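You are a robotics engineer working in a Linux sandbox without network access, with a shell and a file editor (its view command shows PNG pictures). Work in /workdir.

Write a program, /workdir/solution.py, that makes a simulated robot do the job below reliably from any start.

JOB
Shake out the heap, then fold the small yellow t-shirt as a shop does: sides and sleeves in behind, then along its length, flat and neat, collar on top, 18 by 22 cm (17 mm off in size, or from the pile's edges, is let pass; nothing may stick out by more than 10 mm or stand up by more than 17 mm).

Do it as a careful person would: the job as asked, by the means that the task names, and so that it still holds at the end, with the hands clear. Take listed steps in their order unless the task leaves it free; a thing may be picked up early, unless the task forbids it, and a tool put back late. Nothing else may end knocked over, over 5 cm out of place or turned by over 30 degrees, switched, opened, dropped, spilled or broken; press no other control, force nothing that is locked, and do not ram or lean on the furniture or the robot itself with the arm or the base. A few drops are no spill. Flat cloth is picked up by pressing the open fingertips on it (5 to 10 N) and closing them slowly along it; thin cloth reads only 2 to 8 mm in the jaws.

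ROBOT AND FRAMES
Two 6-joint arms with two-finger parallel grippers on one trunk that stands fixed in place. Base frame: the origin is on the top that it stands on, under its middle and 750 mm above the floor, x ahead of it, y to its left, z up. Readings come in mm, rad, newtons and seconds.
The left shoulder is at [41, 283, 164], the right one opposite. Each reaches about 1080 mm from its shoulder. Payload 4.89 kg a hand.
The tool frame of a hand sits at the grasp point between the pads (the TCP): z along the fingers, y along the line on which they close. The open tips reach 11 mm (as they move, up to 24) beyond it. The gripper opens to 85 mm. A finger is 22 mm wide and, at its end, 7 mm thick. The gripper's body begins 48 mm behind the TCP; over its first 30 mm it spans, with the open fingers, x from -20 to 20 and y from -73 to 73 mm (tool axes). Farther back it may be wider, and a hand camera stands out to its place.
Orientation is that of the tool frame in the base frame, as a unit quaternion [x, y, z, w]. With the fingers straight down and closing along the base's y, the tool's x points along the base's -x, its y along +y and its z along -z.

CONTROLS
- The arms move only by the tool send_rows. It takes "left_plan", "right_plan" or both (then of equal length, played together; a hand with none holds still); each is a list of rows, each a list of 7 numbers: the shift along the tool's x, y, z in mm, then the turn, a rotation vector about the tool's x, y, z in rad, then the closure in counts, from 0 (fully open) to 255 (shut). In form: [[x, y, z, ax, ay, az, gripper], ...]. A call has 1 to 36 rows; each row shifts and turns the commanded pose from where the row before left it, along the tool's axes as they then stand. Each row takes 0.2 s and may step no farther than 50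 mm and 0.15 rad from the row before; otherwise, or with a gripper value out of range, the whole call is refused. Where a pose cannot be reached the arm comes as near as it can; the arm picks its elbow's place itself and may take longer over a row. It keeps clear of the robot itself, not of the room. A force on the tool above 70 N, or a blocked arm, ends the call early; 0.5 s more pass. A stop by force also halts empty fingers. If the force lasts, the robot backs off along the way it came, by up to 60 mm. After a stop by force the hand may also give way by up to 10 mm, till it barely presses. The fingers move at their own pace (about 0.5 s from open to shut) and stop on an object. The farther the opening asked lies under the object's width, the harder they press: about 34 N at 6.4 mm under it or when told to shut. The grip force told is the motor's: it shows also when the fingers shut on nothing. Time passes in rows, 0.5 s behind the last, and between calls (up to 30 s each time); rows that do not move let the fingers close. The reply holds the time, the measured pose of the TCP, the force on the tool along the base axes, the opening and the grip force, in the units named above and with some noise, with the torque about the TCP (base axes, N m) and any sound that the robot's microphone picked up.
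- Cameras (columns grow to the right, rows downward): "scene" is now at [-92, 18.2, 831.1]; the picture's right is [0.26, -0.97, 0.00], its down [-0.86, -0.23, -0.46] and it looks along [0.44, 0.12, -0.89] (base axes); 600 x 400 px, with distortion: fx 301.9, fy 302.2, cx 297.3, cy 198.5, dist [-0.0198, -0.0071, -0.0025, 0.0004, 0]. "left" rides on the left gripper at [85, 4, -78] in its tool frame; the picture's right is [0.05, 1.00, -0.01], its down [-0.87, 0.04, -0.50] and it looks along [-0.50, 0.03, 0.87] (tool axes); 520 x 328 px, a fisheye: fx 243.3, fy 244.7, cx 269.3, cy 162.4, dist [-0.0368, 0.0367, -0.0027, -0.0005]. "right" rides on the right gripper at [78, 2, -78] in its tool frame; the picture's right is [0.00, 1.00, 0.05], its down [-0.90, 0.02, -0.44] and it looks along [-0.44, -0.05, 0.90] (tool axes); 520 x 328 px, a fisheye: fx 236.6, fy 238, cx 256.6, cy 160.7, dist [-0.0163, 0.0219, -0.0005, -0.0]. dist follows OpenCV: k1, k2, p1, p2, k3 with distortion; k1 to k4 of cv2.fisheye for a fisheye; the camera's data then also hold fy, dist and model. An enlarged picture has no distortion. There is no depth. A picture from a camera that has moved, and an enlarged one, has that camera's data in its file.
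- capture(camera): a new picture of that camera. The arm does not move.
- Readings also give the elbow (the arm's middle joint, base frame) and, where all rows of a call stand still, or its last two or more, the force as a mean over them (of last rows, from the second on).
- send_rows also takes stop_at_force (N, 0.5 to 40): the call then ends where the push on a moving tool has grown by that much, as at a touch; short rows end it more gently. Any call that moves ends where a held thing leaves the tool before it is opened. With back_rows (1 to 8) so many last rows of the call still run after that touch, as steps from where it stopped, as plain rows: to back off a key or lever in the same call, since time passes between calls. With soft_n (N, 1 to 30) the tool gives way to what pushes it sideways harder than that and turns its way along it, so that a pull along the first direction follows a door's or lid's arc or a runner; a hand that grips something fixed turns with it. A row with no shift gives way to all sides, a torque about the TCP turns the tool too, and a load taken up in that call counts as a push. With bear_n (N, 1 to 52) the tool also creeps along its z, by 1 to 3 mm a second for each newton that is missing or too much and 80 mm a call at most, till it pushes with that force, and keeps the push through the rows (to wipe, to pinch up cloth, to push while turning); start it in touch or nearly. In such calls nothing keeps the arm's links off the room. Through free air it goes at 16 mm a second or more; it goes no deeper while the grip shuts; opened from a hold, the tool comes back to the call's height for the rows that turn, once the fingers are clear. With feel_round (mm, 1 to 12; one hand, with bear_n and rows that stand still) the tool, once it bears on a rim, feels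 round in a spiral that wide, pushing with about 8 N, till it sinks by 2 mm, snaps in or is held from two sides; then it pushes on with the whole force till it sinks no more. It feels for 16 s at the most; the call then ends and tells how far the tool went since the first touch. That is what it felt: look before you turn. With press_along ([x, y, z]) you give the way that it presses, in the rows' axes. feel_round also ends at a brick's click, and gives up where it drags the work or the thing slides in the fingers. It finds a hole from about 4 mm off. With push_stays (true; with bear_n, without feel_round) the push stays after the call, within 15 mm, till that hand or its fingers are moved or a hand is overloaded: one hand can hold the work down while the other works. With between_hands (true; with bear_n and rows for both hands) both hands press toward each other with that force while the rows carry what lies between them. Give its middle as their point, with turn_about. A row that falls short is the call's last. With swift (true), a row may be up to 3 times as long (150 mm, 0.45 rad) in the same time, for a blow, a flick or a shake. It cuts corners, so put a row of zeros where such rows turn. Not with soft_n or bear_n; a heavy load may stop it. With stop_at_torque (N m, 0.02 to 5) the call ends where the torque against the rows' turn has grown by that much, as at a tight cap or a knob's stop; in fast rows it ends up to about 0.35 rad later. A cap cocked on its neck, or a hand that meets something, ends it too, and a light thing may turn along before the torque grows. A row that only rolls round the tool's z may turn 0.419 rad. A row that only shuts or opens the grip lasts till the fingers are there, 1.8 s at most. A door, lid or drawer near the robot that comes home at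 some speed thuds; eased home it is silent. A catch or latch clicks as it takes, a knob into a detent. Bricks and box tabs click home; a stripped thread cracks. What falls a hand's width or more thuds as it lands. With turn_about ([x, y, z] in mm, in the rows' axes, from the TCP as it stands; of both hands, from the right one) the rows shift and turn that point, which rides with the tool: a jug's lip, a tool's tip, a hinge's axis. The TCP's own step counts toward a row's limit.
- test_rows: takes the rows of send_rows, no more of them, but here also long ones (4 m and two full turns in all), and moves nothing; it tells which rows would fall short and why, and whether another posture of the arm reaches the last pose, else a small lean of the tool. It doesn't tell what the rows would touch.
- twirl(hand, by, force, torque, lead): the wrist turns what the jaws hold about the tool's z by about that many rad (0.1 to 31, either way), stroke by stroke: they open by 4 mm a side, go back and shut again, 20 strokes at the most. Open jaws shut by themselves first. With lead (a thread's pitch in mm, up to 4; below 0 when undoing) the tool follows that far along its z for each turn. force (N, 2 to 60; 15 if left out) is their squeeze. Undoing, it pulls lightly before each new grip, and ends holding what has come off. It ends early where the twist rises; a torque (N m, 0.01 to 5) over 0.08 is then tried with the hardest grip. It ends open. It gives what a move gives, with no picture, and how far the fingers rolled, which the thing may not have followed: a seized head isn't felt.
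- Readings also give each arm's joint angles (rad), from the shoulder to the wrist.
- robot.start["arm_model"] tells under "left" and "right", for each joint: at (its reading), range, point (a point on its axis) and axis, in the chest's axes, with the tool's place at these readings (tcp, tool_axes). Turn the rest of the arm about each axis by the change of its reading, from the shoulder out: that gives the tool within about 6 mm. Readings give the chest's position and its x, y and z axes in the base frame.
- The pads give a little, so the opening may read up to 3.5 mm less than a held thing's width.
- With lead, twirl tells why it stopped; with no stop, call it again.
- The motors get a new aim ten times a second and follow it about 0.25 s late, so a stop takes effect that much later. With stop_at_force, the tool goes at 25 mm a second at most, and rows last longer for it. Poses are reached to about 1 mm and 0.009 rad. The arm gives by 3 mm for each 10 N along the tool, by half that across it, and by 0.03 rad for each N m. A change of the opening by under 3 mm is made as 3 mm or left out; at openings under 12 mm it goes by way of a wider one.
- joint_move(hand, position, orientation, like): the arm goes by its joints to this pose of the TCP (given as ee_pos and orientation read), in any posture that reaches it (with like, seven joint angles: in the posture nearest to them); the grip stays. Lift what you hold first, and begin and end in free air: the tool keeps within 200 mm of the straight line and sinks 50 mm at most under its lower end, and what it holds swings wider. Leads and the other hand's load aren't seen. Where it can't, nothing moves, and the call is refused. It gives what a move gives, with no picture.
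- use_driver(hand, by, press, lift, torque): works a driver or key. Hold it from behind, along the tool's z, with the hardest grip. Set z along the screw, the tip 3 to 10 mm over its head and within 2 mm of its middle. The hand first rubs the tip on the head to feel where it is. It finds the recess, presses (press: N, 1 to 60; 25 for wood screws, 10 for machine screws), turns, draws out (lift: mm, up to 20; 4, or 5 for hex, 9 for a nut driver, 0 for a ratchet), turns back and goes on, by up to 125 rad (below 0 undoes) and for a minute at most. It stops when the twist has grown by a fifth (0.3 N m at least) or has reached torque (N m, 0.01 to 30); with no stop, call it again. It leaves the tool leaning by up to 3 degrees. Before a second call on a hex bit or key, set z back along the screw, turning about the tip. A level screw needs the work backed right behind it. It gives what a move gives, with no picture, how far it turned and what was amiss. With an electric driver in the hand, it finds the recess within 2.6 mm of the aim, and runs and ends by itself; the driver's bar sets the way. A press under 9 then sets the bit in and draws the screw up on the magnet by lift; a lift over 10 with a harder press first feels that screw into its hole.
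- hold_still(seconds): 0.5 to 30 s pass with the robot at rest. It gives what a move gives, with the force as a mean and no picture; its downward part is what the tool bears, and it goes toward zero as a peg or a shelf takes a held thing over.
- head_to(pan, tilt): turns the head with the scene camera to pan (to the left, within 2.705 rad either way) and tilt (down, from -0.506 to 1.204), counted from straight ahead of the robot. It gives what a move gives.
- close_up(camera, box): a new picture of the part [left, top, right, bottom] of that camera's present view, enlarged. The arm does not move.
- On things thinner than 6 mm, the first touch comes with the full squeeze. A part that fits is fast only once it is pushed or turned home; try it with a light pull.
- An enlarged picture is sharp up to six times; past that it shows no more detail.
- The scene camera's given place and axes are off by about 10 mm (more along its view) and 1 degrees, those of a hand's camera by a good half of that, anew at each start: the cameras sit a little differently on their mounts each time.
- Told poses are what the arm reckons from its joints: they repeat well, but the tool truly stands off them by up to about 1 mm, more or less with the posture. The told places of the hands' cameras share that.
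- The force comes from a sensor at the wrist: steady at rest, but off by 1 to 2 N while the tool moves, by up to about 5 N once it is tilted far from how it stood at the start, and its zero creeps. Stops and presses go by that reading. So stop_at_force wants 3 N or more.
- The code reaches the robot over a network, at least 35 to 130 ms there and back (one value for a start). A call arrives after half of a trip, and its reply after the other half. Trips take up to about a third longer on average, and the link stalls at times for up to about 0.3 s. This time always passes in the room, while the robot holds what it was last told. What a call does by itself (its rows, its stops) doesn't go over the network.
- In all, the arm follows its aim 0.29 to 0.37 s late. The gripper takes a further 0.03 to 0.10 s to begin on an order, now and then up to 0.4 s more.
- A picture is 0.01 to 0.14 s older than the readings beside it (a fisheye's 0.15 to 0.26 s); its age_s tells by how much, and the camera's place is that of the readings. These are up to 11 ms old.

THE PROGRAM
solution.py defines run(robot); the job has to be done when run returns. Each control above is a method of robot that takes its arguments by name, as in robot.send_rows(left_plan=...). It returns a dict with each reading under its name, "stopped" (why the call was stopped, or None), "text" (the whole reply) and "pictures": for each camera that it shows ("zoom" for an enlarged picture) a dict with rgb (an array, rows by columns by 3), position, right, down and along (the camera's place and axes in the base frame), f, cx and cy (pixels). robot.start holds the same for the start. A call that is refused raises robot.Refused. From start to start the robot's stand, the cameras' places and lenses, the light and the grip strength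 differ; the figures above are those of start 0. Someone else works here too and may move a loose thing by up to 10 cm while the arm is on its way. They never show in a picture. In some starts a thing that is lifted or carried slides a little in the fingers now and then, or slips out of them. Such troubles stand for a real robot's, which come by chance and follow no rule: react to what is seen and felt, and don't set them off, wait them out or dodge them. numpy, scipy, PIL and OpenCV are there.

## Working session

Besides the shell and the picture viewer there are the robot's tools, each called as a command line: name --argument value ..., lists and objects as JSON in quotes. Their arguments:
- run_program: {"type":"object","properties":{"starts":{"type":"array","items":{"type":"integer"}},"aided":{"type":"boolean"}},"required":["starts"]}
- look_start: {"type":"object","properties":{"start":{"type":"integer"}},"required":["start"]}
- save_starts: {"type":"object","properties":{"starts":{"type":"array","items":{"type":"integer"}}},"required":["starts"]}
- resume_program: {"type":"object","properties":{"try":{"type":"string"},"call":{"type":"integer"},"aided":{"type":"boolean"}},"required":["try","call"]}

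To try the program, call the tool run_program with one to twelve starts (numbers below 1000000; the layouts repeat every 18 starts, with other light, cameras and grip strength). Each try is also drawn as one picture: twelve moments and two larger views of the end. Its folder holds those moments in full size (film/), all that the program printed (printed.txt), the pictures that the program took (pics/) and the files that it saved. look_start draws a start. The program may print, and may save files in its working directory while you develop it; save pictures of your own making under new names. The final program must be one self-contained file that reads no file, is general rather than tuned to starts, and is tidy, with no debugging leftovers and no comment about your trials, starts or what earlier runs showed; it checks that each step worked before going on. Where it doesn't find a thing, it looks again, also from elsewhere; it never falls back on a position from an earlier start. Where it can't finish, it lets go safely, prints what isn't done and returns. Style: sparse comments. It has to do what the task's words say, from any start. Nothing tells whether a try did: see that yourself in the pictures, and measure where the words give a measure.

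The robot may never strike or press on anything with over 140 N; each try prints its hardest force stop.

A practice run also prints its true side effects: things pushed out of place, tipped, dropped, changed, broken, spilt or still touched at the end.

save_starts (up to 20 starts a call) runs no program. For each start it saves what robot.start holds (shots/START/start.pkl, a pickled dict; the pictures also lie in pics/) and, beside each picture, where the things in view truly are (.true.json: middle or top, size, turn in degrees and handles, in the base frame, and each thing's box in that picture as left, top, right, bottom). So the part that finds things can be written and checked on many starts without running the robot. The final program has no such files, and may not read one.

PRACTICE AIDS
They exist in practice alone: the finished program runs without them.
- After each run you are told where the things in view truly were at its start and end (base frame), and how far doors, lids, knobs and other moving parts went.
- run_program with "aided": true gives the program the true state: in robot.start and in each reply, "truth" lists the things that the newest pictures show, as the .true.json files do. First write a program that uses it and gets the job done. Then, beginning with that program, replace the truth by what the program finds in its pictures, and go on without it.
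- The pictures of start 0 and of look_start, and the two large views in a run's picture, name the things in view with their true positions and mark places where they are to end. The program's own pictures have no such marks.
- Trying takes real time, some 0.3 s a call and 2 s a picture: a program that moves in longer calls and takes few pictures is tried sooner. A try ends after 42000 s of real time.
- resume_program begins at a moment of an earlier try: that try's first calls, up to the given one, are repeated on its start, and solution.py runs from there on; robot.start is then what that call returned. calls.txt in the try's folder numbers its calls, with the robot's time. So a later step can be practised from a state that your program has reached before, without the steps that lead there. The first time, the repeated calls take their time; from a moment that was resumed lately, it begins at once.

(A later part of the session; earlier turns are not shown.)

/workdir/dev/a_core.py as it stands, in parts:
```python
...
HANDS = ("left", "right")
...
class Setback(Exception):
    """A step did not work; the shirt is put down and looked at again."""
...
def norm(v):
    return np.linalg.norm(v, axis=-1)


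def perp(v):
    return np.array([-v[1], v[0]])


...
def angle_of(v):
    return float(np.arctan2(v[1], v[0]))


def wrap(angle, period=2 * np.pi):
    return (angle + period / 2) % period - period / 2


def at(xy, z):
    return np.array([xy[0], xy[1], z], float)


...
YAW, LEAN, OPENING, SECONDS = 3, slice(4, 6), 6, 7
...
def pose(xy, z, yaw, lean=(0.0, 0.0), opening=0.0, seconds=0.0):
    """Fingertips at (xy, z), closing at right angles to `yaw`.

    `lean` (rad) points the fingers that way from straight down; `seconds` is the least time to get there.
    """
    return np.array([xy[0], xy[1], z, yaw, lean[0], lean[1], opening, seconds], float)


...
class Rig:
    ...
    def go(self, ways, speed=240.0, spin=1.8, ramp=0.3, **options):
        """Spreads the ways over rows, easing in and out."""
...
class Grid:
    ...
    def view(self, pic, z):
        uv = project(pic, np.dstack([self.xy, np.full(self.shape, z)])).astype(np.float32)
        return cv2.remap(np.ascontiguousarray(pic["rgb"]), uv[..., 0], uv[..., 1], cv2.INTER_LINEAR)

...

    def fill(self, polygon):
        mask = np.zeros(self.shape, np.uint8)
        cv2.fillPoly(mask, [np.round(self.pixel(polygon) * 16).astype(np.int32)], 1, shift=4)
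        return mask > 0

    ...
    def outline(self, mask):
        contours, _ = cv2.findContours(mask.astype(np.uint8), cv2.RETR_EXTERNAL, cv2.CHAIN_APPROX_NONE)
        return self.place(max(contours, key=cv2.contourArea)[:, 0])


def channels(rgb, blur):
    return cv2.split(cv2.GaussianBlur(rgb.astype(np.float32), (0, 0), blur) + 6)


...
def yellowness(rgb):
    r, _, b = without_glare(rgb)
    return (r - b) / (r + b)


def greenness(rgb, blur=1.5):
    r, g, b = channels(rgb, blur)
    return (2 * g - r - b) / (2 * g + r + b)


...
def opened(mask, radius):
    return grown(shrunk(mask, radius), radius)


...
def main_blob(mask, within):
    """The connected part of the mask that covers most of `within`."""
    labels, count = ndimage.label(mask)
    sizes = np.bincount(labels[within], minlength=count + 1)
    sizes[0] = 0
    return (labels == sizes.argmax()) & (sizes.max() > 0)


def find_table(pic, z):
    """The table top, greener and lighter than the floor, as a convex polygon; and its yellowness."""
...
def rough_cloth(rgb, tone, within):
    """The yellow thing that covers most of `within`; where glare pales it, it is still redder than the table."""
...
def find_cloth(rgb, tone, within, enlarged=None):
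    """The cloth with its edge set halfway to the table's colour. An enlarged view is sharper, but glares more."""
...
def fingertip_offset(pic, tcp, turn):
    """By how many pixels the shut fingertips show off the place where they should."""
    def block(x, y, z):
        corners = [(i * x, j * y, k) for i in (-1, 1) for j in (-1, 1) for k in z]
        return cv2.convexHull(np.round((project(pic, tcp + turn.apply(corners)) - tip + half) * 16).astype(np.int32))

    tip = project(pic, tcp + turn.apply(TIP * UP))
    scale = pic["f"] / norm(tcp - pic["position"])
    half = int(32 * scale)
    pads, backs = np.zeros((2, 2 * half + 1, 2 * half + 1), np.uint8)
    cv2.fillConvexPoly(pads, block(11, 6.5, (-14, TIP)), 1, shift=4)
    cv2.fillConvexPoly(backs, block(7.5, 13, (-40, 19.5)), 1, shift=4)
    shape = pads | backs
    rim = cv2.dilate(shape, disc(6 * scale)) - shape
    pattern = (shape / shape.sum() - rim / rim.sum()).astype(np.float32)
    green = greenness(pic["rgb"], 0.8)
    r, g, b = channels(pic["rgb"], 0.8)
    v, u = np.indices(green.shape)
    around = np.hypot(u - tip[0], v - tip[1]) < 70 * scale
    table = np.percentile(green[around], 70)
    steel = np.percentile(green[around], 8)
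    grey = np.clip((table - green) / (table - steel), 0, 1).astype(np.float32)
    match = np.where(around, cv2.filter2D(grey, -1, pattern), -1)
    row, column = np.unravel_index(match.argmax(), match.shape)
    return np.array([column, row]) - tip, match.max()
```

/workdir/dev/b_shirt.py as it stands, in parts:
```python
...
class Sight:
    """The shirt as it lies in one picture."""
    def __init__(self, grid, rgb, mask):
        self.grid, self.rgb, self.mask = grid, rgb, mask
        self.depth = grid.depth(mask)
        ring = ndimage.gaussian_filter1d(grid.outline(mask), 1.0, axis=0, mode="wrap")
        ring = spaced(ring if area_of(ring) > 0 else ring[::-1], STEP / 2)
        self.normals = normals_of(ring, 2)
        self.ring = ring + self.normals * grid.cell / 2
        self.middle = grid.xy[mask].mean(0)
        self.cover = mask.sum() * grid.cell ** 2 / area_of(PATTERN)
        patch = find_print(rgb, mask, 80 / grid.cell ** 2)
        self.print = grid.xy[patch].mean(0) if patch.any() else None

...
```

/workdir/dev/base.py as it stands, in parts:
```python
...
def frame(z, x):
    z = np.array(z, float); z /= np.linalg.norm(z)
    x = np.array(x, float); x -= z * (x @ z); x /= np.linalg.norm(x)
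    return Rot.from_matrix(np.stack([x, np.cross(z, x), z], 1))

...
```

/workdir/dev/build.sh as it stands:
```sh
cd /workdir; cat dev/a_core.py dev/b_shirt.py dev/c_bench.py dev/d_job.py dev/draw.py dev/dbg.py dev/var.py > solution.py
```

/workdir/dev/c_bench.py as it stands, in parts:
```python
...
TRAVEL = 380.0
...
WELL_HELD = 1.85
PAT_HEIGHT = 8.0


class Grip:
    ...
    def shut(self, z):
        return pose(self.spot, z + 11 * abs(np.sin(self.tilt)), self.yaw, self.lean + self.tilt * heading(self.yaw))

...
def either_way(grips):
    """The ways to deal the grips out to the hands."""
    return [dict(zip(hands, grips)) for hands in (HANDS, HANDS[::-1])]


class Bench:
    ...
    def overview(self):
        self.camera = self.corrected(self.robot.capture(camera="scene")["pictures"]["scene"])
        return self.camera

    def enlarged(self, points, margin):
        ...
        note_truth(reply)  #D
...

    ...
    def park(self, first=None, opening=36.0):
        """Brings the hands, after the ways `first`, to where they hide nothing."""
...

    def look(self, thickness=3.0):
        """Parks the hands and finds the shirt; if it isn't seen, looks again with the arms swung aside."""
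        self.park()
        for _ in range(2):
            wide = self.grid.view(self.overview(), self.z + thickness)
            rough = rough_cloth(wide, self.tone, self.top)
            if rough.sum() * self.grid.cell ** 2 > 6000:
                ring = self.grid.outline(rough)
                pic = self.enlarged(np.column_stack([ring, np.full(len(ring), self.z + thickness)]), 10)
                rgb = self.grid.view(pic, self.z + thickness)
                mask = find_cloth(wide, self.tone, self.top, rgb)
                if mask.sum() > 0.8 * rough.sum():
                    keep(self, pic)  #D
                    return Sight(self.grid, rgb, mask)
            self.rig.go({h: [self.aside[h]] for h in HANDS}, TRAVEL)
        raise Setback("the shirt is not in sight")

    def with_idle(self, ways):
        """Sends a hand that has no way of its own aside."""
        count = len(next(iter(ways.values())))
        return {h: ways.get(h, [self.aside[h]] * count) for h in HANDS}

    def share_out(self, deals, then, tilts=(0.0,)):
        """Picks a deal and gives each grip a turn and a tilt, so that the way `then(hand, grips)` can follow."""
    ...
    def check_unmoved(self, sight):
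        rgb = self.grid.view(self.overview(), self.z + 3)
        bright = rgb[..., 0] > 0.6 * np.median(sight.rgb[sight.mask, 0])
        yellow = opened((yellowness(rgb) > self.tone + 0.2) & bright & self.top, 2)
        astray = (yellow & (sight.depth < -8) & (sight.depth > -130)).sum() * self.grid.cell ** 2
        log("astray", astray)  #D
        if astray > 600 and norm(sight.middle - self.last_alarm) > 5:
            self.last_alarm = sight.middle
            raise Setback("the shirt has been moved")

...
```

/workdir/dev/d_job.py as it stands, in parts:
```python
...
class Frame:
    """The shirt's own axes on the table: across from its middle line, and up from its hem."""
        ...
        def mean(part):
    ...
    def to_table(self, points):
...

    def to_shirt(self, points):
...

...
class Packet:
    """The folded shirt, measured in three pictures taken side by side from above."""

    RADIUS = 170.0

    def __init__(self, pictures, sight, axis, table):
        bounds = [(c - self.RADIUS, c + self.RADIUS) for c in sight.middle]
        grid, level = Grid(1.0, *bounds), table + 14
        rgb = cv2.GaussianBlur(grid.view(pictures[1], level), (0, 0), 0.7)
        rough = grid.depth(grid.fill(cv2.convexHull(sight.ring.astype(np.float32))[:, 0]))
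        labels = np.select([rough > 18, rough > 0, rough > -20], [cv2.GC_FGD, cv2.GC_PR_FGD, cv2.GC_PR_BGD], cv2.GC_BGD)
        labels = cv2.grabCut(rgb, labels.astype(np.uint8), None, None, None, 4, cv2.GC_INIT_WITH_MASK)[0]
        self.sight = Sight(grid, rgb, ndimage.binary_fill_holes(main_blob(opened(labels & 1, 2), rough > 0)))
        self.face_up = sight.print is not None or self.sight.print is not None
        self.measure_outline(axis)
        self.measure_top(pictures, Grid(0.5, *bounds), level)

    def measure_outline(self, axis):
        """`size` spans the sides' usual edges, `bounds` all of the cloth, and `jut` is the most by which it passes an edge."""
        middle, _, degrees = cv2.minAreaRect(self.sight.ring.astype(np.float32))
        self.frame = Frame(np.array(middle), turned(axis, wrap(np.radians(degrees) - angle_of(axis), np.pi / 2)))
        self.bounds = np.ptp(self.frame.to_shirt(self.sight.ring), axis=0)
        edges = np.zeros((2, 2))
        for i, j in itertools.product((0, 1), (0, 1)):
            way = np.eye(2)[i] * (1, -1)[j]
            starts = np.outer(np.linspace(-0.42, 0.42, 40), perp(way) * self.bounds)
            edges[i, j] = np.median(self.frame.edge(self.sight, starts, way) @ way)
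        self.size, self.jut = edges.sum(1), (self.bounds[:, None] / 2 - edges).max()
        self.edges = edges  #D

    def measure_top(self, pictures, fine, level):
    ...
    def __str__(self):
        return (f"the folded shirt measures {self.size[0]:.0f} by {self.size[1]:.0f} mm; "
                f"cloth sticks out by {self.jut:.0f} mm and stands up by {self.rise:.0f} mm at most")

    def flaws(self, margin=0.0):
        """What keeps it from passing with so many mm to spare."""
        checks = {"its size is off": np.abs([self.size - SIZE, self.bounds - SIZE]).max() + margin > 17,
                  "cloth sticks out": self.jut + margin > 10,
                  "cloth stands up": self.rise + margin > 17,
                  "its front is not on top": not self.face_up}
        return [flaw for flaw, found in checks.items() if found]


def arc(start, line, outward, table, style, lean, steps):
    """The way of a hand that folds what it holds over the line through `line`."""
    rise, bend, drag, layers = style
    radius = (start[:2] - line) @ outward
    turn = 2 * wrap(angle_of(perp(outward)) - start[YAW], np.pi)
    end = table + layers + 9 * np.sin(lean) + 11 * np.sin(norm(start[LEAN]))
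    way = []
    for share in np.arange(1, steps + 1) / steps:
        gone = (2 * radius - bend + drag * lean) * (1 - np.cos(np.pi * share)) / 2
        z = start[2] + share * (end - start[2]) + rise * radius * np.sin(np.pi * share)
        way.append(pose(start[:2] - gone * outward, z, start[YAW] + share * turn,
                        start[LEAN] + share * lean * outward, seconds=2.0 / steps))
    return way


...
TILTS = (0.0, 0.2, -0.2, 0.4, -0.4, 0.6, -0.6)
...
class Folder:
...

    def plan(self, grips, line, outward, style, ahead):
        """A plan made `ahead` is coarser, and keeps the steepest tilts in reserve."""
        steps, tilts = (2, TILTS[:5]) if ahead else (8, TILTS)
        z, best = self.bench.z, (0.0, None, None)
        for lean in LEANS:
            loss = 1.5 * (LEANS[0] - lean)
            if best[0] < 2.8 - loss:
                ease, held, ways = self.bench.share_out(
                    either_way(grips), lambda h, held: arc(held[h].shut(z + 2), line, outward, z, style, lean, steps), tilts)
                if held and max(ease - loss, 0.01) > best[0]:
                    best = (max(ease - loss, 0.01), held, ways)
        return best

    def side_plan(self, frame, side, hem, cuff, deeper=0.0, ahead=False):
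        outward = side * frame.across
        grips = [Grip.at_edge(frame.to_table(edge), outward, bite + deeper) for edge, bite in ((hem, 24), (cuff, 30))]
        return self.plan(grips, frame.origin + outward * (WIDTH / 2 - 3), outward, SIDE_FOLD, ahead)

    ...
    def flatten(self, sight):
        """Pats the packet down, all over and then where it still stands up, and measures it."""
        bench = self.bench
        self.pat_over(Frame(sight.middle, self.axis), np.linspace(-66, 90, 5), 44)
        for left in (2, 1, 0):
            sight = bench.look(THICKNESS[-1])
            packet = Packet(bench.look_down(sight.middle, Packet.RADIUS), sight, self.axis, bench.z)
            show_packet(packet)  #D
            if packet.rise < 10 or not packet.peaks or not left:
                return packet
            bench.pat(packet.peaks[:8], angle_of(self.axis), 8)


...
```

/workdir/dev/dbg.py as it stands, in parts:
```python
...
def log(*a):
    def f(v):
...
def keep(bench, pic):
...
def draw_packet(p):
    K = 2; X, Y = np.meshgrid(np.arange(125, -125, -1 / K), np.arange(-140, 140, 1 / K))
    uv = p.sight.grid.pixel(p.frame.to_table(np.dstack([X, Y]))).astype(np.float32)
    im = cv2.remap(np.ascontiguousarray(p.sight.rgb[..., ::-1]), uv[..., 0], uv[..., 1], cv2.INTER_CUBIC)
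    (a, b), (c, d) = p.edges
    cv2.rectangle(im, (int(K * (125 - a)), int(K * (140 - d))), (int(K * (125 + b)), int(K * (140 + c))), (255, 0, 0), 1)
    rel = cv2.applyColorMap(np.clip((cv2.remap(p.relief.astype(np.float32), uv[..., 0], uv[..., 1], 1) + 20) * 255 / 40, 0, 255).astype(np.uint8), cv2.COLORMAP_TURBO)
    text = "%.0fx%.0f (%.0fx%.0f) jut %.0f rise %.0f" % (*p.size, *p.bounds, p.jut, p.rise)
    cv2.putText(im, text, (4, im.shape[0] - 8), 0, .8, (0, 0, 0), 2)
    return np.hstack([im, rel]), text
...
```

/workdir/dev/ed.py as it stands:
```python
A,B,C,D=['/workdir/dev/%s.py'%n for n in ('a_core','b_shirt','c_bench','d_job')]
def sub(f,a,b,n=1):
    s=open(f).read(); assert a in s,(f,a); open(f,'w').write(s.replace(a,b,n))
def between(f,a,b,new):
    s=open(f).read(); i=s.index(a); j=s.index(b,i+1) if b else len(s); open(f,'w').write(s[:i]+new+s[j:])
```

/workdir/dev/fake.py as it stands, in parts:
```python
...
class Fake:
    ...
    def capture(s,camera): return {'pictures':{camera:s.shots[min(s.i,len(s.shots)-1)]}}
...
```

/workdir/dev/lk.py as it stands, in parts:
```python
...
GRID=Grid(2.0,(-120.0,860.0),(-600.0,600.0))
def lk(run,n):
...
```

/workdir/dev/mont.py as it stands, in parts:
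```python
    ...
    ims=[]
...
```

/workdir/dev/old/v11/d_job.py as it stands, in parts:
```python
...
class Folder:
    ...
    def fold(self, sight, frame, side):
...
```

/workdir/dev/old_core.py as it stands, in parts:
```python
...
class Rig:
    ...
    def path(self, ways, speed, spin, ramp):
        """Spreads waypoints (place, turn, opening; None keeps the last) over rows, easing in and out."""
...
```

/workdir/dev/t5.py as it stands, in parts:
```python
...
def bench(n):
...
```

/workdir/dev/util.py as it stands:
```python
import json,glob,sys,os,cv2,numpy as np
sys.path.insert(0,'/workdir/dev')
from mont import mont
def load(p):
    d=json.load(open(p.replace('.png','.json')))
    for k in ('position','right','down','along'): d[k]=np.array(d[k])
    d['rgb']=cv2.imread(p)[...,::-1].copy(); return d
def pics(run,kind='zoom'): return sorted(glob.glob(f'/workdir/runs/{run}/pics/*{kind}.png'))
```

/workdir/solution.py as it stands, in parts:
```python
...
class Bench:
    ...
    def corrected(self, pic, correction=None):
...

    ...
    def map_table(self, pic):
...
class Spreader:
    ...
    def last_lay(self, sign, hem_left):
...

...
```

```bash
cd /workdir && mkdir -p dev/old/v23 && cp dev/[a-d]_*.py dev/old/v23/ && python - <<'E'
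exec(open('dev/ed.py').read())
between(D,'def arc(','TILTS = ','''class Fold:
    """`rise` is the arc's height over its radius, `bend` the cloth that the crease takes up, `layers` the height to let go at."""

    def __init__(self, rise, bend, layers, leans):
        self.rise, self.bend, self.layers, self.leans = rise, bend, layers, leans

    def arc(self, start, line, outward, table, lean, steps):
        """The way of a hand that folds what it holds over the line through `line`."""
        radius = (start[:2] - line) @ outward
        turn = 2 * wrap(angle_of(perp(outward)) - start[YAW], np.pi)
        end = table + self.layers + 9 * np.sin(lean) + 11 * np.sin(norm(start[LEAN]))
        way = []
        for share in np.arange(1, steps + 1) / steps:
            gone = (2 * radius - self.bend) * (1 - np.cos(np.pi * share)) / 2
            z = start[2] + share * (end - start[2]) + self.rise * radius * np.sin(np.pi * share)
            way.append(pose(start[:2] - gone * outward, z, start[YAW] + share * turn,
                            start[LEAN] + share * lean * outward, seconds=2.0 / steps))
        return way


LEANS = (0.7, 0.4, 0.1)
SIDE_FOLD = Fold(rise=0.8, bend=7.0, layers=9.0, leans=LEANS)
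LENGTH_FOLD = Fold(rise=0.75, bend=6.0, layers=12.0, leans=LEANS[1:])
''')
between(D,'    def plan(self, grips','    def side_plan','''    def plan(self, grips, line, outward, fold, ahead):
        """A plan made `ahead` is coarser, and keeps the steepest tilts in reserve."""
        steps, tilts = (2, TILTS[:5]) if ahead else (8, TILTS)
        z, best = self.bench.z, (0.0, None, None)
        for lean in fold.leans:
            loss = 1.5 * (fold.leans[0] - lean)
            if best[0] < 2.8 - loss:
                ease, held, ways = self.bench.share_out(
                    either_way(grips), lambda h, held: fold.arc(held[h].shut(z + 2), line, outward, z, lean, steps), tilts)
                if held and max(ease - loss, 0.01) > best[0]:
                    best = (max(ease - loss, 0.01), held, ways)
        return best

''')
sub(D,'''    RADIUS = 170.0
''','''    RADIUS = 170.0
    RED_TIP = np.array([-8.0, -163.0])  # of the print, from the middle of the collar's edge
''')
sub(D,'''        self.measure_outline(axis)
''','''        self.measure_outline(axis)
        self.measure_print()
''')
sub(D,'''        self.edges = edges  #D
''','''        self.head = self.frame.to_table(((edges[0, 0] - edges[0, 1]) / 2, edges[1, 0]))
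        self.edges = edges  #D

    def measure_print(self):
        """`shift` is how far the top layer lies beside the pile's middle or short of its end."""
        r, g, _ = channels(self.sight.rgb, 0.7)
        red, inner = np.log(r / g), self.sight.depth > 3
        patch = main_blob(opened(inner & (red > np.percentile(red[inner], (50, 99.6)).mean()), 1), inner)
        points = Frame(self.head, self.frame.axis).to_shirt(self.sight.grid.xy[patch]) - self.RED_TIP
        self.shift = np.inf
        if len(points):
            top = points[:, 1].max()
            self.shift = max(-top, abs(points[points[:, 1] > top - 6, 0].mean()))
''')
sub(D,'''        return (f"the folded shirt measures {self.size[0]:.0f} by {self.size[1]:.0f} mm; "
                f"cloth sticks out by {self.jut:.0f} mm and stands up by {self.rise:.0f} mm at most")''',
'''        return (f"the folded shirt measures {self.size[0]:.0f} by {self.size[1]:.0f} mm, its top layer is {self.shift:.0f} mm off, "
                f"and cloth sticks out by {self.jut:.0f} mm and stands up by {self.rise:.0f} mm at most")''')
sub(D,'''                  "cloth sticks out": self''','''                  "its layers are not flush": self.shift + 2 * margin > 17,
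                  "cloth sticks out": self''')
sub(D,"sight, self.axis, bench.z)","sight, -self.axis, bench.z)")
sub('dev/dbg.py',"np.meshgrid(np.arange(125, -125, -1 / K), np.arange(-140, 140, 1 / K))","np.meshgrid(np.arange(-125, 125, 1 / K), np.arange(140, -140, -1 / K))")
sub('dev/dbg.py',"(a, b), (c, d) = p.edges","(b, a), (d, c) = p.edges")
sub('dev/dbg.py','''jut %.0f rise %.0f" % (*p.size, *p.bounds, p.jut, p.rise)''','''j%.0f r%.0f s%.0f" % (*p.size, *p.bounds, p.jut, p.rise, p.shift)''')
E
sh dev/build.sh; cat dev/fake.py; for n in 40 142 155 189; do grep -h "errors\|ACT.*\(hem,\|'hem'\|fold\)" runs/023_start$n/log.txt | cut -c1-70 | grep errors; done
```

```text
"""Kinematic stand-in: replays pictures, checks row limits and catches plain bugs."""
import sys,pickle,time,os; sys.path.insert(0,'/workdir/dev')
from util import *
from scipy.spatial.transform import Rotation as Rot
from kin import Arm as KArm
class Fake:
    class Refused(Exception): pass
    def __init__(s,n,shots):
        s.start=pickle.load(open(f'/workdir/shots/{n}/start.pkl','rb')); s.r=dict(s.start); s.shots=shots; s.i=0; s.held=False
        s.k={h:KArm(s.start['arm_model'][h],np.array([0,0,164.])) for h in('left','right')}; s.q={h:s.k[h].at for h in s.k}
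    def head_to(s,**k): return s.r
    def hold_still(s,**k): return s.r
    def test_rows(s,**k): return {'text':'every row is in reach'}
    def capture(s,camera): return {'pictures':{camera:s.shots[min(s.i,len(s.shots)-1)]}}
    def close_up(s,camera,box): return {'pictures':{'zoom':s.shots[min(s.i,len(s.shots)-1)]}}
    def send_rows(s,**k):
        r=s.r=dict(s.r); r['stopped']=None
        for h in s.k:
            if h+'_plan' not in k: continue
            p=np.array(r[h+'_ee_pos']); R=Rot.from_quat(r[h+'_orientation']); rows=np.array(k[h+'_plan']); m=3 if k.get('swift') else 1
            assert len(rows)<=36 and np.linalg.norm(rows[:,:3],axis=1).max()<=50*m and np.linalg.norm(rows[:,3:6],axis=1).max()<=.15*m,rows
            for row in rows:
                p=p+R.apply(row[:3]); R=R*Rot.from_rotvec(row[3:6])
                q=s.k[h].ik(p,R.as_matrix(),s.q[h])
                if q is None: print('IK FAIL',h,p)
                else: s.q[h]=q
                if 'stop_at_force' in k and p[2]<21: r['stopped']='force'; break
            r[h+'_ee_pos']=np.round(p,1).tolist(); r[h+'_orientation']=R.as_quat().tolist(); r[h+'_width']=max(4,round(85-rows[-1,6]/3))
            r[h+'_joint angles']=np.insert(s.q[h],2,0).tolist()
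            if 'bear_n' in k: s.held=True
        if s.held and min(r['left_width'],r['right_width'])>20: s.held=False; s.i+=1
        r['clock']+=len(rows)*.2+.7
        return r
if __name__=='__main__':
    os.makedirs('/tmp/f',exist_ok=True); os.chdir('/tmp/f'); os.system('rm -f /tmp/f/*')
    G={}; exec(open('/workdir/solution.py').read(),G)
    n=int(sys.argv[1]); sh=[load(pics(f'006_start{n}','scene')[1]),load(pics(f'006_start{n}')[5]),load(pics(f'006_start{n}')[-1])]
    base=sh[0]; sh=sh[:1]
    def shot(P,mark=None):
        f=dict(base); f['rgb']=f['rgb'].copy()
        put=lambda P,c:cv2.fillPoly(f['rgb'],[np.round(16*G['project'](f,np.c_[G['turned'](P-[0,215],0.3)+[380,-20],0*P[:,0]])).astype(np.int32)],c,shift=4)
        f['rgb'][cv2.dilate((G['yellowness'](f['rgb'])>0.22).astype(np.uint8),np.ones((5,5)))>0]=f['rgb'][240,300]
        put(P,(230,200,60))
        if mark is not None: put(np.array([(-25,-25),(25,-25),(0,30)])+mark,(60,80,150))
        sh.append(f)
    P=G['PATTERN']; shot(P); shot(P,(0,250)); shot(np.maximum(P,(-86,0))); shot(np.clip(P,(-86,0),(86,500))); shot(np.clip(P,(-88,0),(88,216)),(0,170))
    G['Spreader'].front_in_sight=lambda s:False
    G['run'](Fake(n,sh)); print(open('log.txt').read())
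[127.8|1856] errors [6.4, 1.6, 12.0, 6.2, 12.4]
[185.1|2577] errors [5.5, 3.2, 6.0, 2.1, 12.0]
[281.4|3945] errors [4.5, 4.7, 3.5, 6.2, 7.9]
[465.3|7152] errors [11.8, 4.7, 2.5, 3.8, 7.5]
[543.6|8470] errors [5.5, 1.4, 1.5, 1.7, 1.0]
[740.0|9624] errors [1.8, 5.1, 6.5, 11.2, 6.3]
[858.2|10412] errors [6.4, 1.6, 1.5, 1.2, 3.3]
[ 96.8|1443] errors [3.6, 5.8, 2.5, 12.9, 0.2]
[178.9|2664] errors [3.6, 0.9, 3.5, 7.1, 0.4]
[400.6|5396] errors [4.5, 4.2, 6.0, 2.9, 1.4]
[143.4|2164] errors [2.7, 0.3, 4.5, 6.7, 11.9]
[197.5|2794] errors [2.7, 2.0, 2.5, 5.4, 7.2]
[454.2|6489] errors [1.8, 7.8, 2.5, 2.9, 2.8]
[714.6|9146] errors [2.7, 3.8, 4.0, 1.7, 0.5]
[117.6|1808] errors [4.5, 14.4, 8.5, 16.2, 2.6]
[170.6|2527] errors [6.4, 2.9, 5.5, 2.1, 6.9]
[227.5|3039] errors [3.6, 3.8, 2.0, 1.7, 6.3]
```

```bash
cd /workdir && python dev/sm.py 023 174 40 155 189 142
```

```text
40 snap:0,side:1,redo:0 |1tip w36.7/7.6 |2ends w4.3/3.6 |3corner,cuff,1 w2.3/3.6 F492 |4hem,yoke,1 w3.2/3.6 F0 L-1,True |5cuff,neck,-1 w2.9/4.0 F863 |6hem,yoke,1 w3.2/3.2 F0 L-1,True |7cuff,neck,-1 w3.6/2.9 F0 |8corner,cuff,-1 w2.9/4.0 F313 |9corner,yoke,1 w3.2/4.0 F0 |10hem,yoke,1 w3.6/3.2 F421 L1,True |11fold0.4 w2.0/3.6 |12fold0.3 w4.9/4.3 |13tip w36.0/4.3 |14tip w36.0/3.2 |15ends w4.0/2.9 |16corner,yoke,1 w3.6/3.6 F471 |17hem,yoke,1 w3.2/4.0 F0 L-1,True |18corner,shoulder,1 w4.0/3.2 F654 |19cuff,neck,-1 w3.6/2.9 F601 |20hem,yoke,1 w3.2/3.6 F0 L-1,True |21fold0.7 w2.3/2.3 |22fold0.3 w4.3/5.9 |23tip w36.0/4.0 |24tip w4.9/35.6 |25ends w4.0/4.3 |26shoulder,shoulder,-1 w4.0/4.0 F408 |27hem,yoke,1 w3.2/5.6 F705 L1,True |28cuff,neck,-1 w4.0/2.0 F382 |29corner,yoke,1 w2.9/3.2 F401 |30corner,shoulder,1 w2.9/3.6 F0 |31corner,neck,1 w4.0/3.2 F177 |32hem,yoke,1 w3.6/3.2 F0 L-1,True |33fold0.7 w2.9/2.3 |34fold0.3 w8.5/4.9 [949.1|10865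]
142 snap:0,side:1,redo:0 |1tip w36.6/4.8 |2ends w4.1/5.9 |3hem,yoke,1 w3.7/3.7 F0 L-1,True |4cuff,neck,-1 w2.2/1.5 !the right hand holds no cloth [] |5corner,yoke,1 w4.8/3.7 F290 |6shoulder,shoulder,-1 w3.3/7.0 F0 |7hem,yoke,1 w5.2/5.2 F0 L-1,True |8fold0.7 w3.0/3.0 |9fold0.0 w1.9/3.7 |10tip w7.8/35.9 |11tip w3.3/35.9 |12ends w7.0/3.3 |13corner,yoke,1 w3.3/6.7 F567 |14hem,yoke,1 w4.8/4.4 F0 L-1,True |15fold0.8 w2.2/3.0 |16fold0.4 w3.0/1.9 [494.1|6367] 
155 snap:0,side:1,redo:0 |1tip w4.5/36.4 |2ends w2.8/6.4 |3corner,cuff,1 w2.5/3.1 F0 |4corner,cuff,1 w3.1/2.0 F582 |5hem,yoke,1 w3.6/4.8 F464 L1,True |6cuff,neck,-1 w0.0/3.6 !the left hand holds no cloth [] |7corner,yoke,1 w3.6/3.6 F0 |8hem,yoke,1 w3.6/5.3 F498 L1,True |9fold0.4 w2.5/2.5 |10fold0.3 w2.8/3.6 |11tip w36.1/7.3 |12tip w36.1/3.1 |13ends w3.1/7.6 |14ends w4.8/3.9 |15shoulder,shoulder,-1 w2.5/3.6 F682 |16hem,yoke,1 w3.9/3.9 F0 L-1,True |17fold0.7 w2.5/2.5 |18fold0.3 w6.4/2.5 !stopped in row 4 (left hand): the hel |19fold0.3 w6.7/8.1 |20tip w3.9/36.1 |21tip w3.1/36.1 |22ends w3.1/6.7 |23corner,cuff,-1 w2.8/3.1 F0 |24corner,yoke,1 w3.1/4.5 F513 |25hem,yoke,1 w3.1/5.9 F0 L-1,True |26fold0.7 w3.6/3.1 |27fold0.3 w6.4/6.7 [807.3|9506] 
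189 snap:0,side:1,redo:0 |1tip w3.3/36.3 |2ends w3.5/4.8 |3corner,yoke,1 w2.9/7.7 F0 |4hem,yoke,1 w4.0/4.4 F346 L1,True |5cuff,neck,-1 w2.9/4.0 F603 |6hem,yoke,1 w4.0/3.5 F99 L1,True |7fold0.7 w2.0/4.8 |8corner,yoke,1 w2.9/4.8 F0 |9hem,yoke,1 w3.3/3.3 F399 L1,True |10fold0.8 w2.0/2.4 |11fold0.3 w7.7/5.3 [321.8|4138] 
```

View /workdir/m1.png

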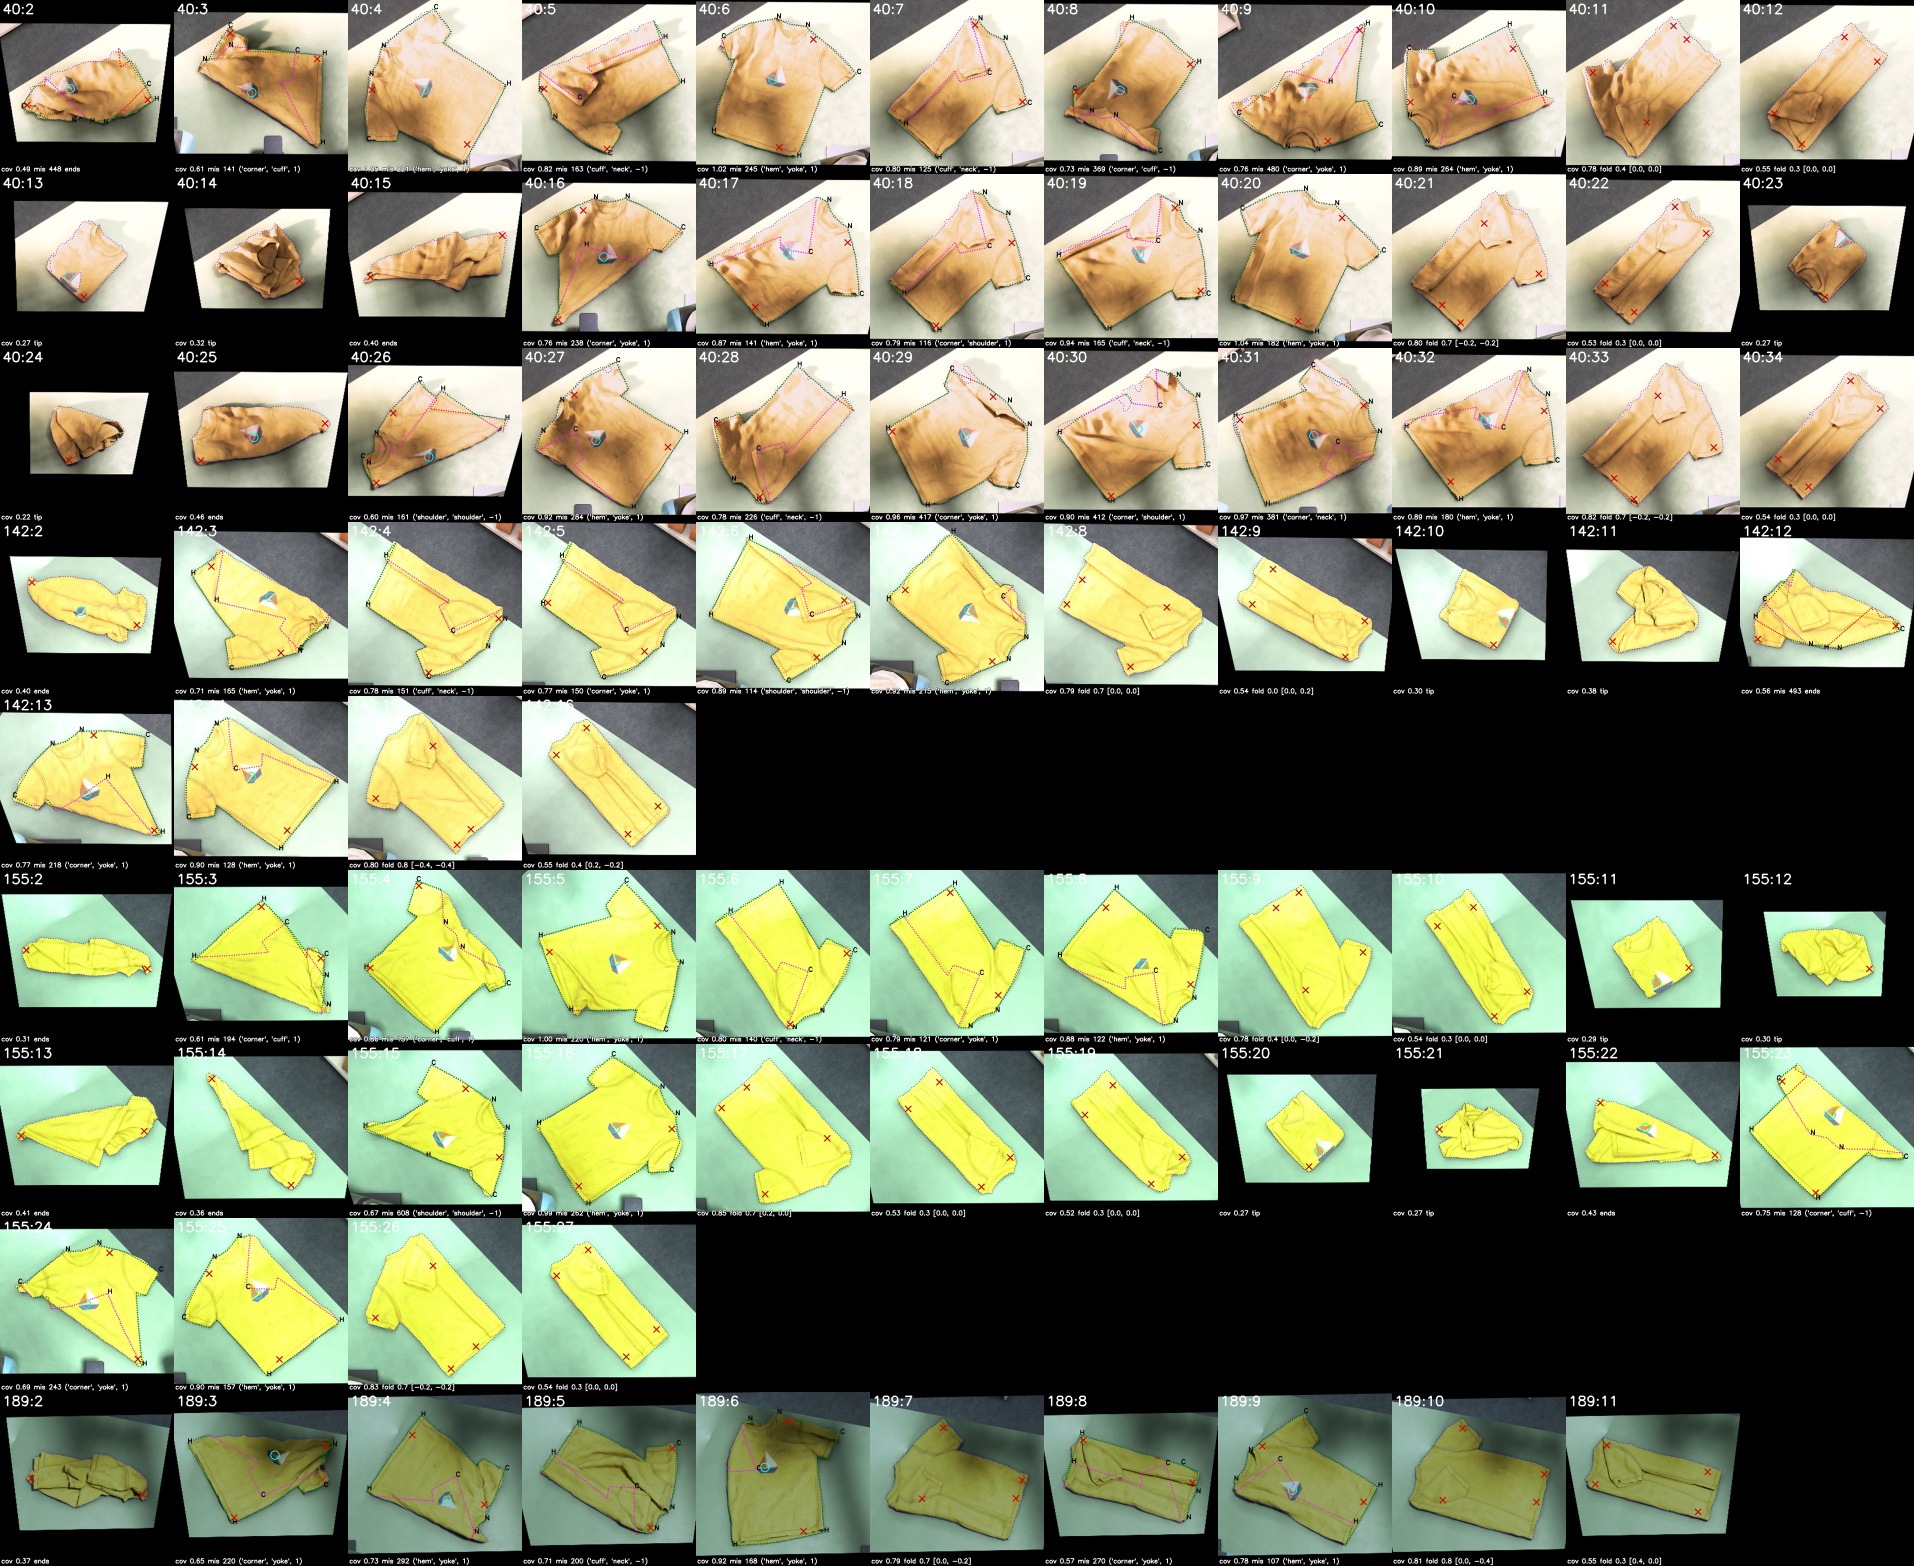

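```bash
cd /workdir && cat > dev/t30.py <<'E'
import sys,os; sys.path.insert(0,'/workdir/dev')
from fake import *
os.makedirs('/tmp/f',exist_ok=True); os.chdir('/tmp/f')
Gs=[]
for f in ('/workdir/runs/023_start40/solution.py','/workdir/solution.py'):
    G={}; exec(open(f).read(),G); Gs.append(G)
for run in sorted(glob.glob('/workdir/runs/023_*'))+['/workdir/runs/017_start%d'%n for n in (38,39,44,46,47)]+['/workdir/runs/016_start31']:
    n=int(run.split('start')[-1]); o=[]
    pic=load(pics(os.path.basename(run),'scene')[1]); d=pickle.load(open(run+'/look01.pkl','rb'))
    for G in Gs:
        b=G['Bench'](Fake(n if os.path.exists(f'/workdir/shots/{n}') else 0,[pic])); b.z=d['z']; b.correction=d['corr']; b.camera=b.corrected(pic); b.map_table(b.camera)
        s=G['Spreader'](b,G['Folder'](b)); t=time.time()
        o.append(' '.join('%4.0f'%w if l else '   -' for w,l in [s.last_lay(a,c) for a in (-1,1) for c in (True,False)])+' %2.0fs'%(time.time()-t))
    print('%3d %2d'%(n,n%18),' | '.join(o),flush=True)
E
timeout 570 python dev/t30.py
```

```text
107 17  -31   14    -    - 15s |  -28   16    -    - 14s
131  5  -20  -20    -    - 14s |  -10  -12    -    - 12s
133  7  -16   -5    -    - 13s |   -7    5    -    - 13s
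141 15  -16   12    -    - 15s |   -9   14    -    - 14s
142 16  -33   -8    -    - 17s |  -26   -4    -    - 16s
155 11   22   17    1    1 23s |   25   24    2    2 17s
162  0   18   16  -27    3 23s |   28   23  -10   11 15s
163  1  -13   17  -18    - 15s |   -7   22  -18    - 15s
186  6   18   22    7   10 16s |   28   30    8   14 11s
189  9   19   18   10    7 18s |   29   28   15   17 12s
194 14   22   17   -0    1 18s |   25   24    2    2 13s
 40  4   17   14    0    4 20s |   26   26    2    4 15s
 38  2   22   18    8    7 15s |   29   28   12   14 10s
 39  3   17   18  -13    4 16s |   27   28   -3   11 14s
 44  8   18   22    7   13 18s |   28   29   12   13 12s
 46 10  -18    5    -    - 15s |  -14    8    -    - 14s
 47 11   22   17    1    1 20s |   25   24    2    2 15s
 31 13  -16    8    -    - 16s |   -9   12    -    - 15s
```

```bash
cd /workdir && python - <<'E'
exec(open('dev/ed.py').read())
between(C,'    def look(self','    def with_idle','''    def look(self, thickness):
        """Parks the hands and finds the shirt; failing that, swings them aside and tries every camera."""
        self.park()
        level = self.z + thickness
        sight = self.seen_from_head(level)
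        if not sight:
            self.rig.go({h: [self.aside[h]] for h in HANDS}, TRAVEL)
            sight = (self.seen_from_head(level) or self.seen_from_hand("left", level)
                     or self.seen_from_hand("right", level))
            self.park()
        if not sight:
            raise Setback("the shirt is not in sight")
        return sight

    def seen_from_head(self, level):
        wide = self.grid.view(self.overview(), level)
        rough = rough_cloth(wide, self.tone, self.top)
        if self.grid.area(rough) < LEAST_AREA:
            return None
        pic = self.enlarged([at(point, level) for point in self.grid.outline(rough)], 10)
        keep(self, pic)  #D
        rgb = self.grid.view(pic, level)
        mask = find_cloth(wide, self.tone, self.top, rgb)
        return Sight(self.grid, rgb, mask) if mask.sum() > 0.8 * rough.sum() else None

    def seen_from_hand(self, hand, level):
        rgb = self.grid.view(self.robot.capture(camera=hand)["pictures"][hand], level)
        within = self.top & rgb.any(2)
        mask = find_cloth(rgb, np.median(yellowness(rgb)[within]), within)
        return Sight(self.grid, rgb, mask) if self.grid.area(mask) > LEAST_AREA else None

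''')
sub(C,"PAT_HEIGHT = 8.0\n","PAT_HEIGHT = 8.0\nLEAST_AREA = 6000.0\n")
sub(A,'''    def fill(self, polygon):''','''    def area(self, mask):
        return mask.sum() * self.cell ** 2

    def fill(self, polygon):''')
sub(B,"mask.sum() * grid.cell ** 2 / area_of","grid.area(mask) / area_of")
sub(C,"astray = (yellow & (sight.depth < -8) & (sight.depth > -130)).sum() * self.grid.cell ** 2","astray = self.grid.area(yellow & (sight.depth < -8) & (sight.depth > -130))")
sub(A,'''    green = greenness(pic["rgb"], 0.8)
    r, g, b = channels(pic["rgb"], 0.8)
''','''    green = greenness(pic["rgb"], 0.8)
''')
open('dev/final.sh','w').write("cd /workdir; cat dev/a_core.py dev/b_shirt.py dev/c_bench.py dev/d_job.py | grep -v '#D$' > ${1:-solution.py}\n")
E
sh dev/build.sh; sh dev/final.sh /tmp/final.py; awk 'length>120{print NR": "$0}' /tmp/final.py; python -m pyflakes /tmp/final.py 2>&1 | head; python - <<'E'
import ast,re,collections
s=open('/tmp/final.py').read(); c=collections.Counter(re.findall(r'[A-Za-z_]\w*',s)); t=ast.parse(s)
for n in ast.walk(t):
    if isinstance(n,(ast.FunctionDef,ast.ClassDef)) and c[n.name]<2: print('unused def',n.name)
    if isinstance(n,ast.Name) and isinstance(n.ctx,ast.Store) and c[n.id]<2: print('unused',n.id)
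    if isinstance(n,ast.Attribute) and isinstance(n.ctx,ast.Store) and not any(isinstance(m,ast.Attribute) and m.attr==n.attr and isinstance(m.ctx,ast.Load) for m in ast.walk(t)): print('attr',n.attr)
    if isinstance(n,ast.FunctionDef):
        loads={m.id for m in ast.walk(n) if isinstance(m,ast.Name) and isinstance(m.ctx,ast.Load)}
        for x in {m.id for m in ast.walk(n) if isinstance(m,ast.Name) and isinstance(m.ctx,ast.Store)}|{a.arg for a in n.args.args}:
            if x not in loads and x!='_': print('local',n.name,x)
E
python - <<'E'
exec(open('/workdir/dev/lk.py').read())
import json
o=[]
for n in range(100,124):
    st=pickle.load(open(f'/workdir/shots/{n}/start.pkl','rb')); top=GRID.fill(find_table(st['pictures']['scene'],-4)[0])
    t=json.load(open(f'/workdir/shots/{n}/pics/000_scene.true.json'))['things'][0]
    for h in HANDS:
        rgb=GRID.view(st['pictures'][h],0); w=top&rgb.any(2); m=find_cloth(rgb,np.median(yellowness(rgb)[w]),w)
        o.append((n,h[0],int(GRID.area(m)),int(norm(GRID.xy[m].mean(0)-t['centre'][:2])) if m.any() else None))
print(o)
E
```

```text
123:         bend = np.arccos(np.clip((r * r + h * h - self.UPPER ** 2 - self.FORE ** 2) / (2 * self.UPPER * self.FORE), -1, 1))
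215:                 self.reading = self.robot.send_rows(**{h + "_plan": self.rows(h, p) for h, p in part.items()}, **options)
707:         return cls(edge - bite * outward, angle_of(perp(outward)), opening, outward * (opening / 2 - 2), -slant * outward)
726:         return [moved(self.shut(table), self.offset, up, self.opening, seconds) for up, seconds in ((120, 0), (20, 0), (low, 0.3))]
873:         options += [{h: [self.aside[h]] * 2 + [rest[h]], OTHER[h]: [start[OTHER[h]]] + [rest[OTHER[h]]] * 2} for h in HANDS]
996:             way = [pose(middle + 53 * heading(yaw) + aside * perp(heading(yaw)), self.z + 310, yaw, -0.26 * heading(yaw), FULL_OPENING)
1017:             steps = [moved(rig.pose[h], 50 * heading(angle), up) for up in (35, 4) for angle in np.radians(range(0, 360, 45))]
1024:         holding = [h for h in HANDS if rig.pose[h][OPENING] < 1 and rig.width(h) >= HELD and rig.pose[h][2] > self.z + 95]
1104:         """`size` spans the sides' usual edges, `bounds` all of the cloth, and `jut` is the most by which it passes an edge."""
1148:         return (f"the folded shirt measures {self.size[0]:.0f} by {self.size[1]:.0f} mm, its top layer is {self.shift:.0f} mm off, "
1162:     """`rise` is the arc's height over its radius, `bend` the cloth that the crease takes up, `layers` the height to let go at."""
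1203:                     either_way(grips), lambda h, held: fold.arc(held[h].shut(z + 2), line, outward, z, lean, steps), tilts)
1219:         first = self.side_plan(frame, side, (HALF[HEM] + (4, 16)) * (side, 1), (HALF[CUFF_TOP] + (10, 0)) * (side, 1), ahead=True)[0]
1248:         errors = [np.abs(crease).max() / 11, abs(body.mean() - HALF[WAIST, 0] - 3) / 17, np.ptp(body) / 20, np.ptp(hem) / 24, abs(collar) / 14]
1306: SPOTS = {"corner": (138, 15), "hem": (85, 18), "cuff": (224, 309), "shoulder": (123, 368), "yoke": (85, 389), "neck": (49, 409)}
1340:     """A way to pick the shirt up: grips, their `spots` in the pattern if known, and the lay that is to follow if fixed."""
1440:                 held = self.bench.share_out(deals, lambda h, held: self.lift_ways(held, sight, pick.spots, pick.lay)[h], TILTS)[1]
1491:             taut = rig.go({h: [moved(rig.pose[h], (0, SIDE[h] * spare / 2))] for h in HANDS}, 25, ramp=0, stop_at_force=3.2)
1513:         whole, middle = (cv2.fillConvexPoly(np.zeros(pic["rgb"].shape[:2], np.uint8), project(pic, corners).astype(np.int32), 1) > 0
1520:         The points `needed` must come to lie in the open; `signs` gives the cost of going either way from the hands' line.
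1559:         firsts = [next((lean for lean in (0.0, 0.3, 0.6, 0.85) if fits(hold, hang, stages(lean, 0)[:2])), None) for hold in holds]
1585:         holds = [Hold(dict(zip(HANDS, twists)), norm(spots[0] - spots[1]) + 10) for twists in itertools.product((-np.pi, 0), (0, -np.pi))]
1600:                     ease = min(ease, self.folder.ease(Frame(frame.to_table(error), frame.axis), -np.sign(travel @ frame.across)))
python3.13: No module named pyflakes
local rough_poses score
unused def __str__
local half_folded self
local half_folded top
local plan_lay worth
unused ARMPIT
unused CUFF_LOW
unused SHOULDER
[(100, 'l', 5076, 85), (100, 'r', 4464, 74), (101, 'l', 7880, 55), (101, 'r', 28556, 23), (102, 'l', 0, None), (102, 'r', 0, None), (103, 'l', 0, None), (103, 'r', 0, None), (104, 'l', 0, None), (104, 'r', 18556, 270), (105, 'l', 0, None), (105, 'r', 0, None), (106, 'l', 22248, 37), (106, 'r', 2080, 110), (107, 'l', 0, None), (107, 'r', 896, 80), (108, 'l', 6408, 74), (108, 'r', 8740, 68), (109, 'l', 0, None), (109, 'r', 2140, 67), (110, 'l', 28352, 22), (110, 'r', 30368, 18), (111, 'l', 15348, 67), (111, 'r', 10920, 50), (112, 'l', 18056, 28), (112, 'r', 28192, 60), (113, 'l', 14000, 58), (113, 'r', 0, None), (114, 'l', 5860, 255), (114, 'r', 24268, 33), (115, 'l', 5852, 89), (115, 'r', 14820, 44), (116, 'l', 18388, 36), (116, 'r', 30836, 13), (117, 'l', 8384, 52), (117, 'r', 31232, 33), (118, 'l', 0, None), (118, 'r', 6564, 58), (119, 'l', 8204, 54), (119, 'r', 11272, 61), (120, 'l', 0, None), (120, 'r', 10824, 305), (121, 'l', 4664, 65), (121, 'r', 0, None), (122, 'l', 0, None), (122, 'r', 7000, 74), (123, 'l', 0, None), (123, 'r', 0, None)]
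```

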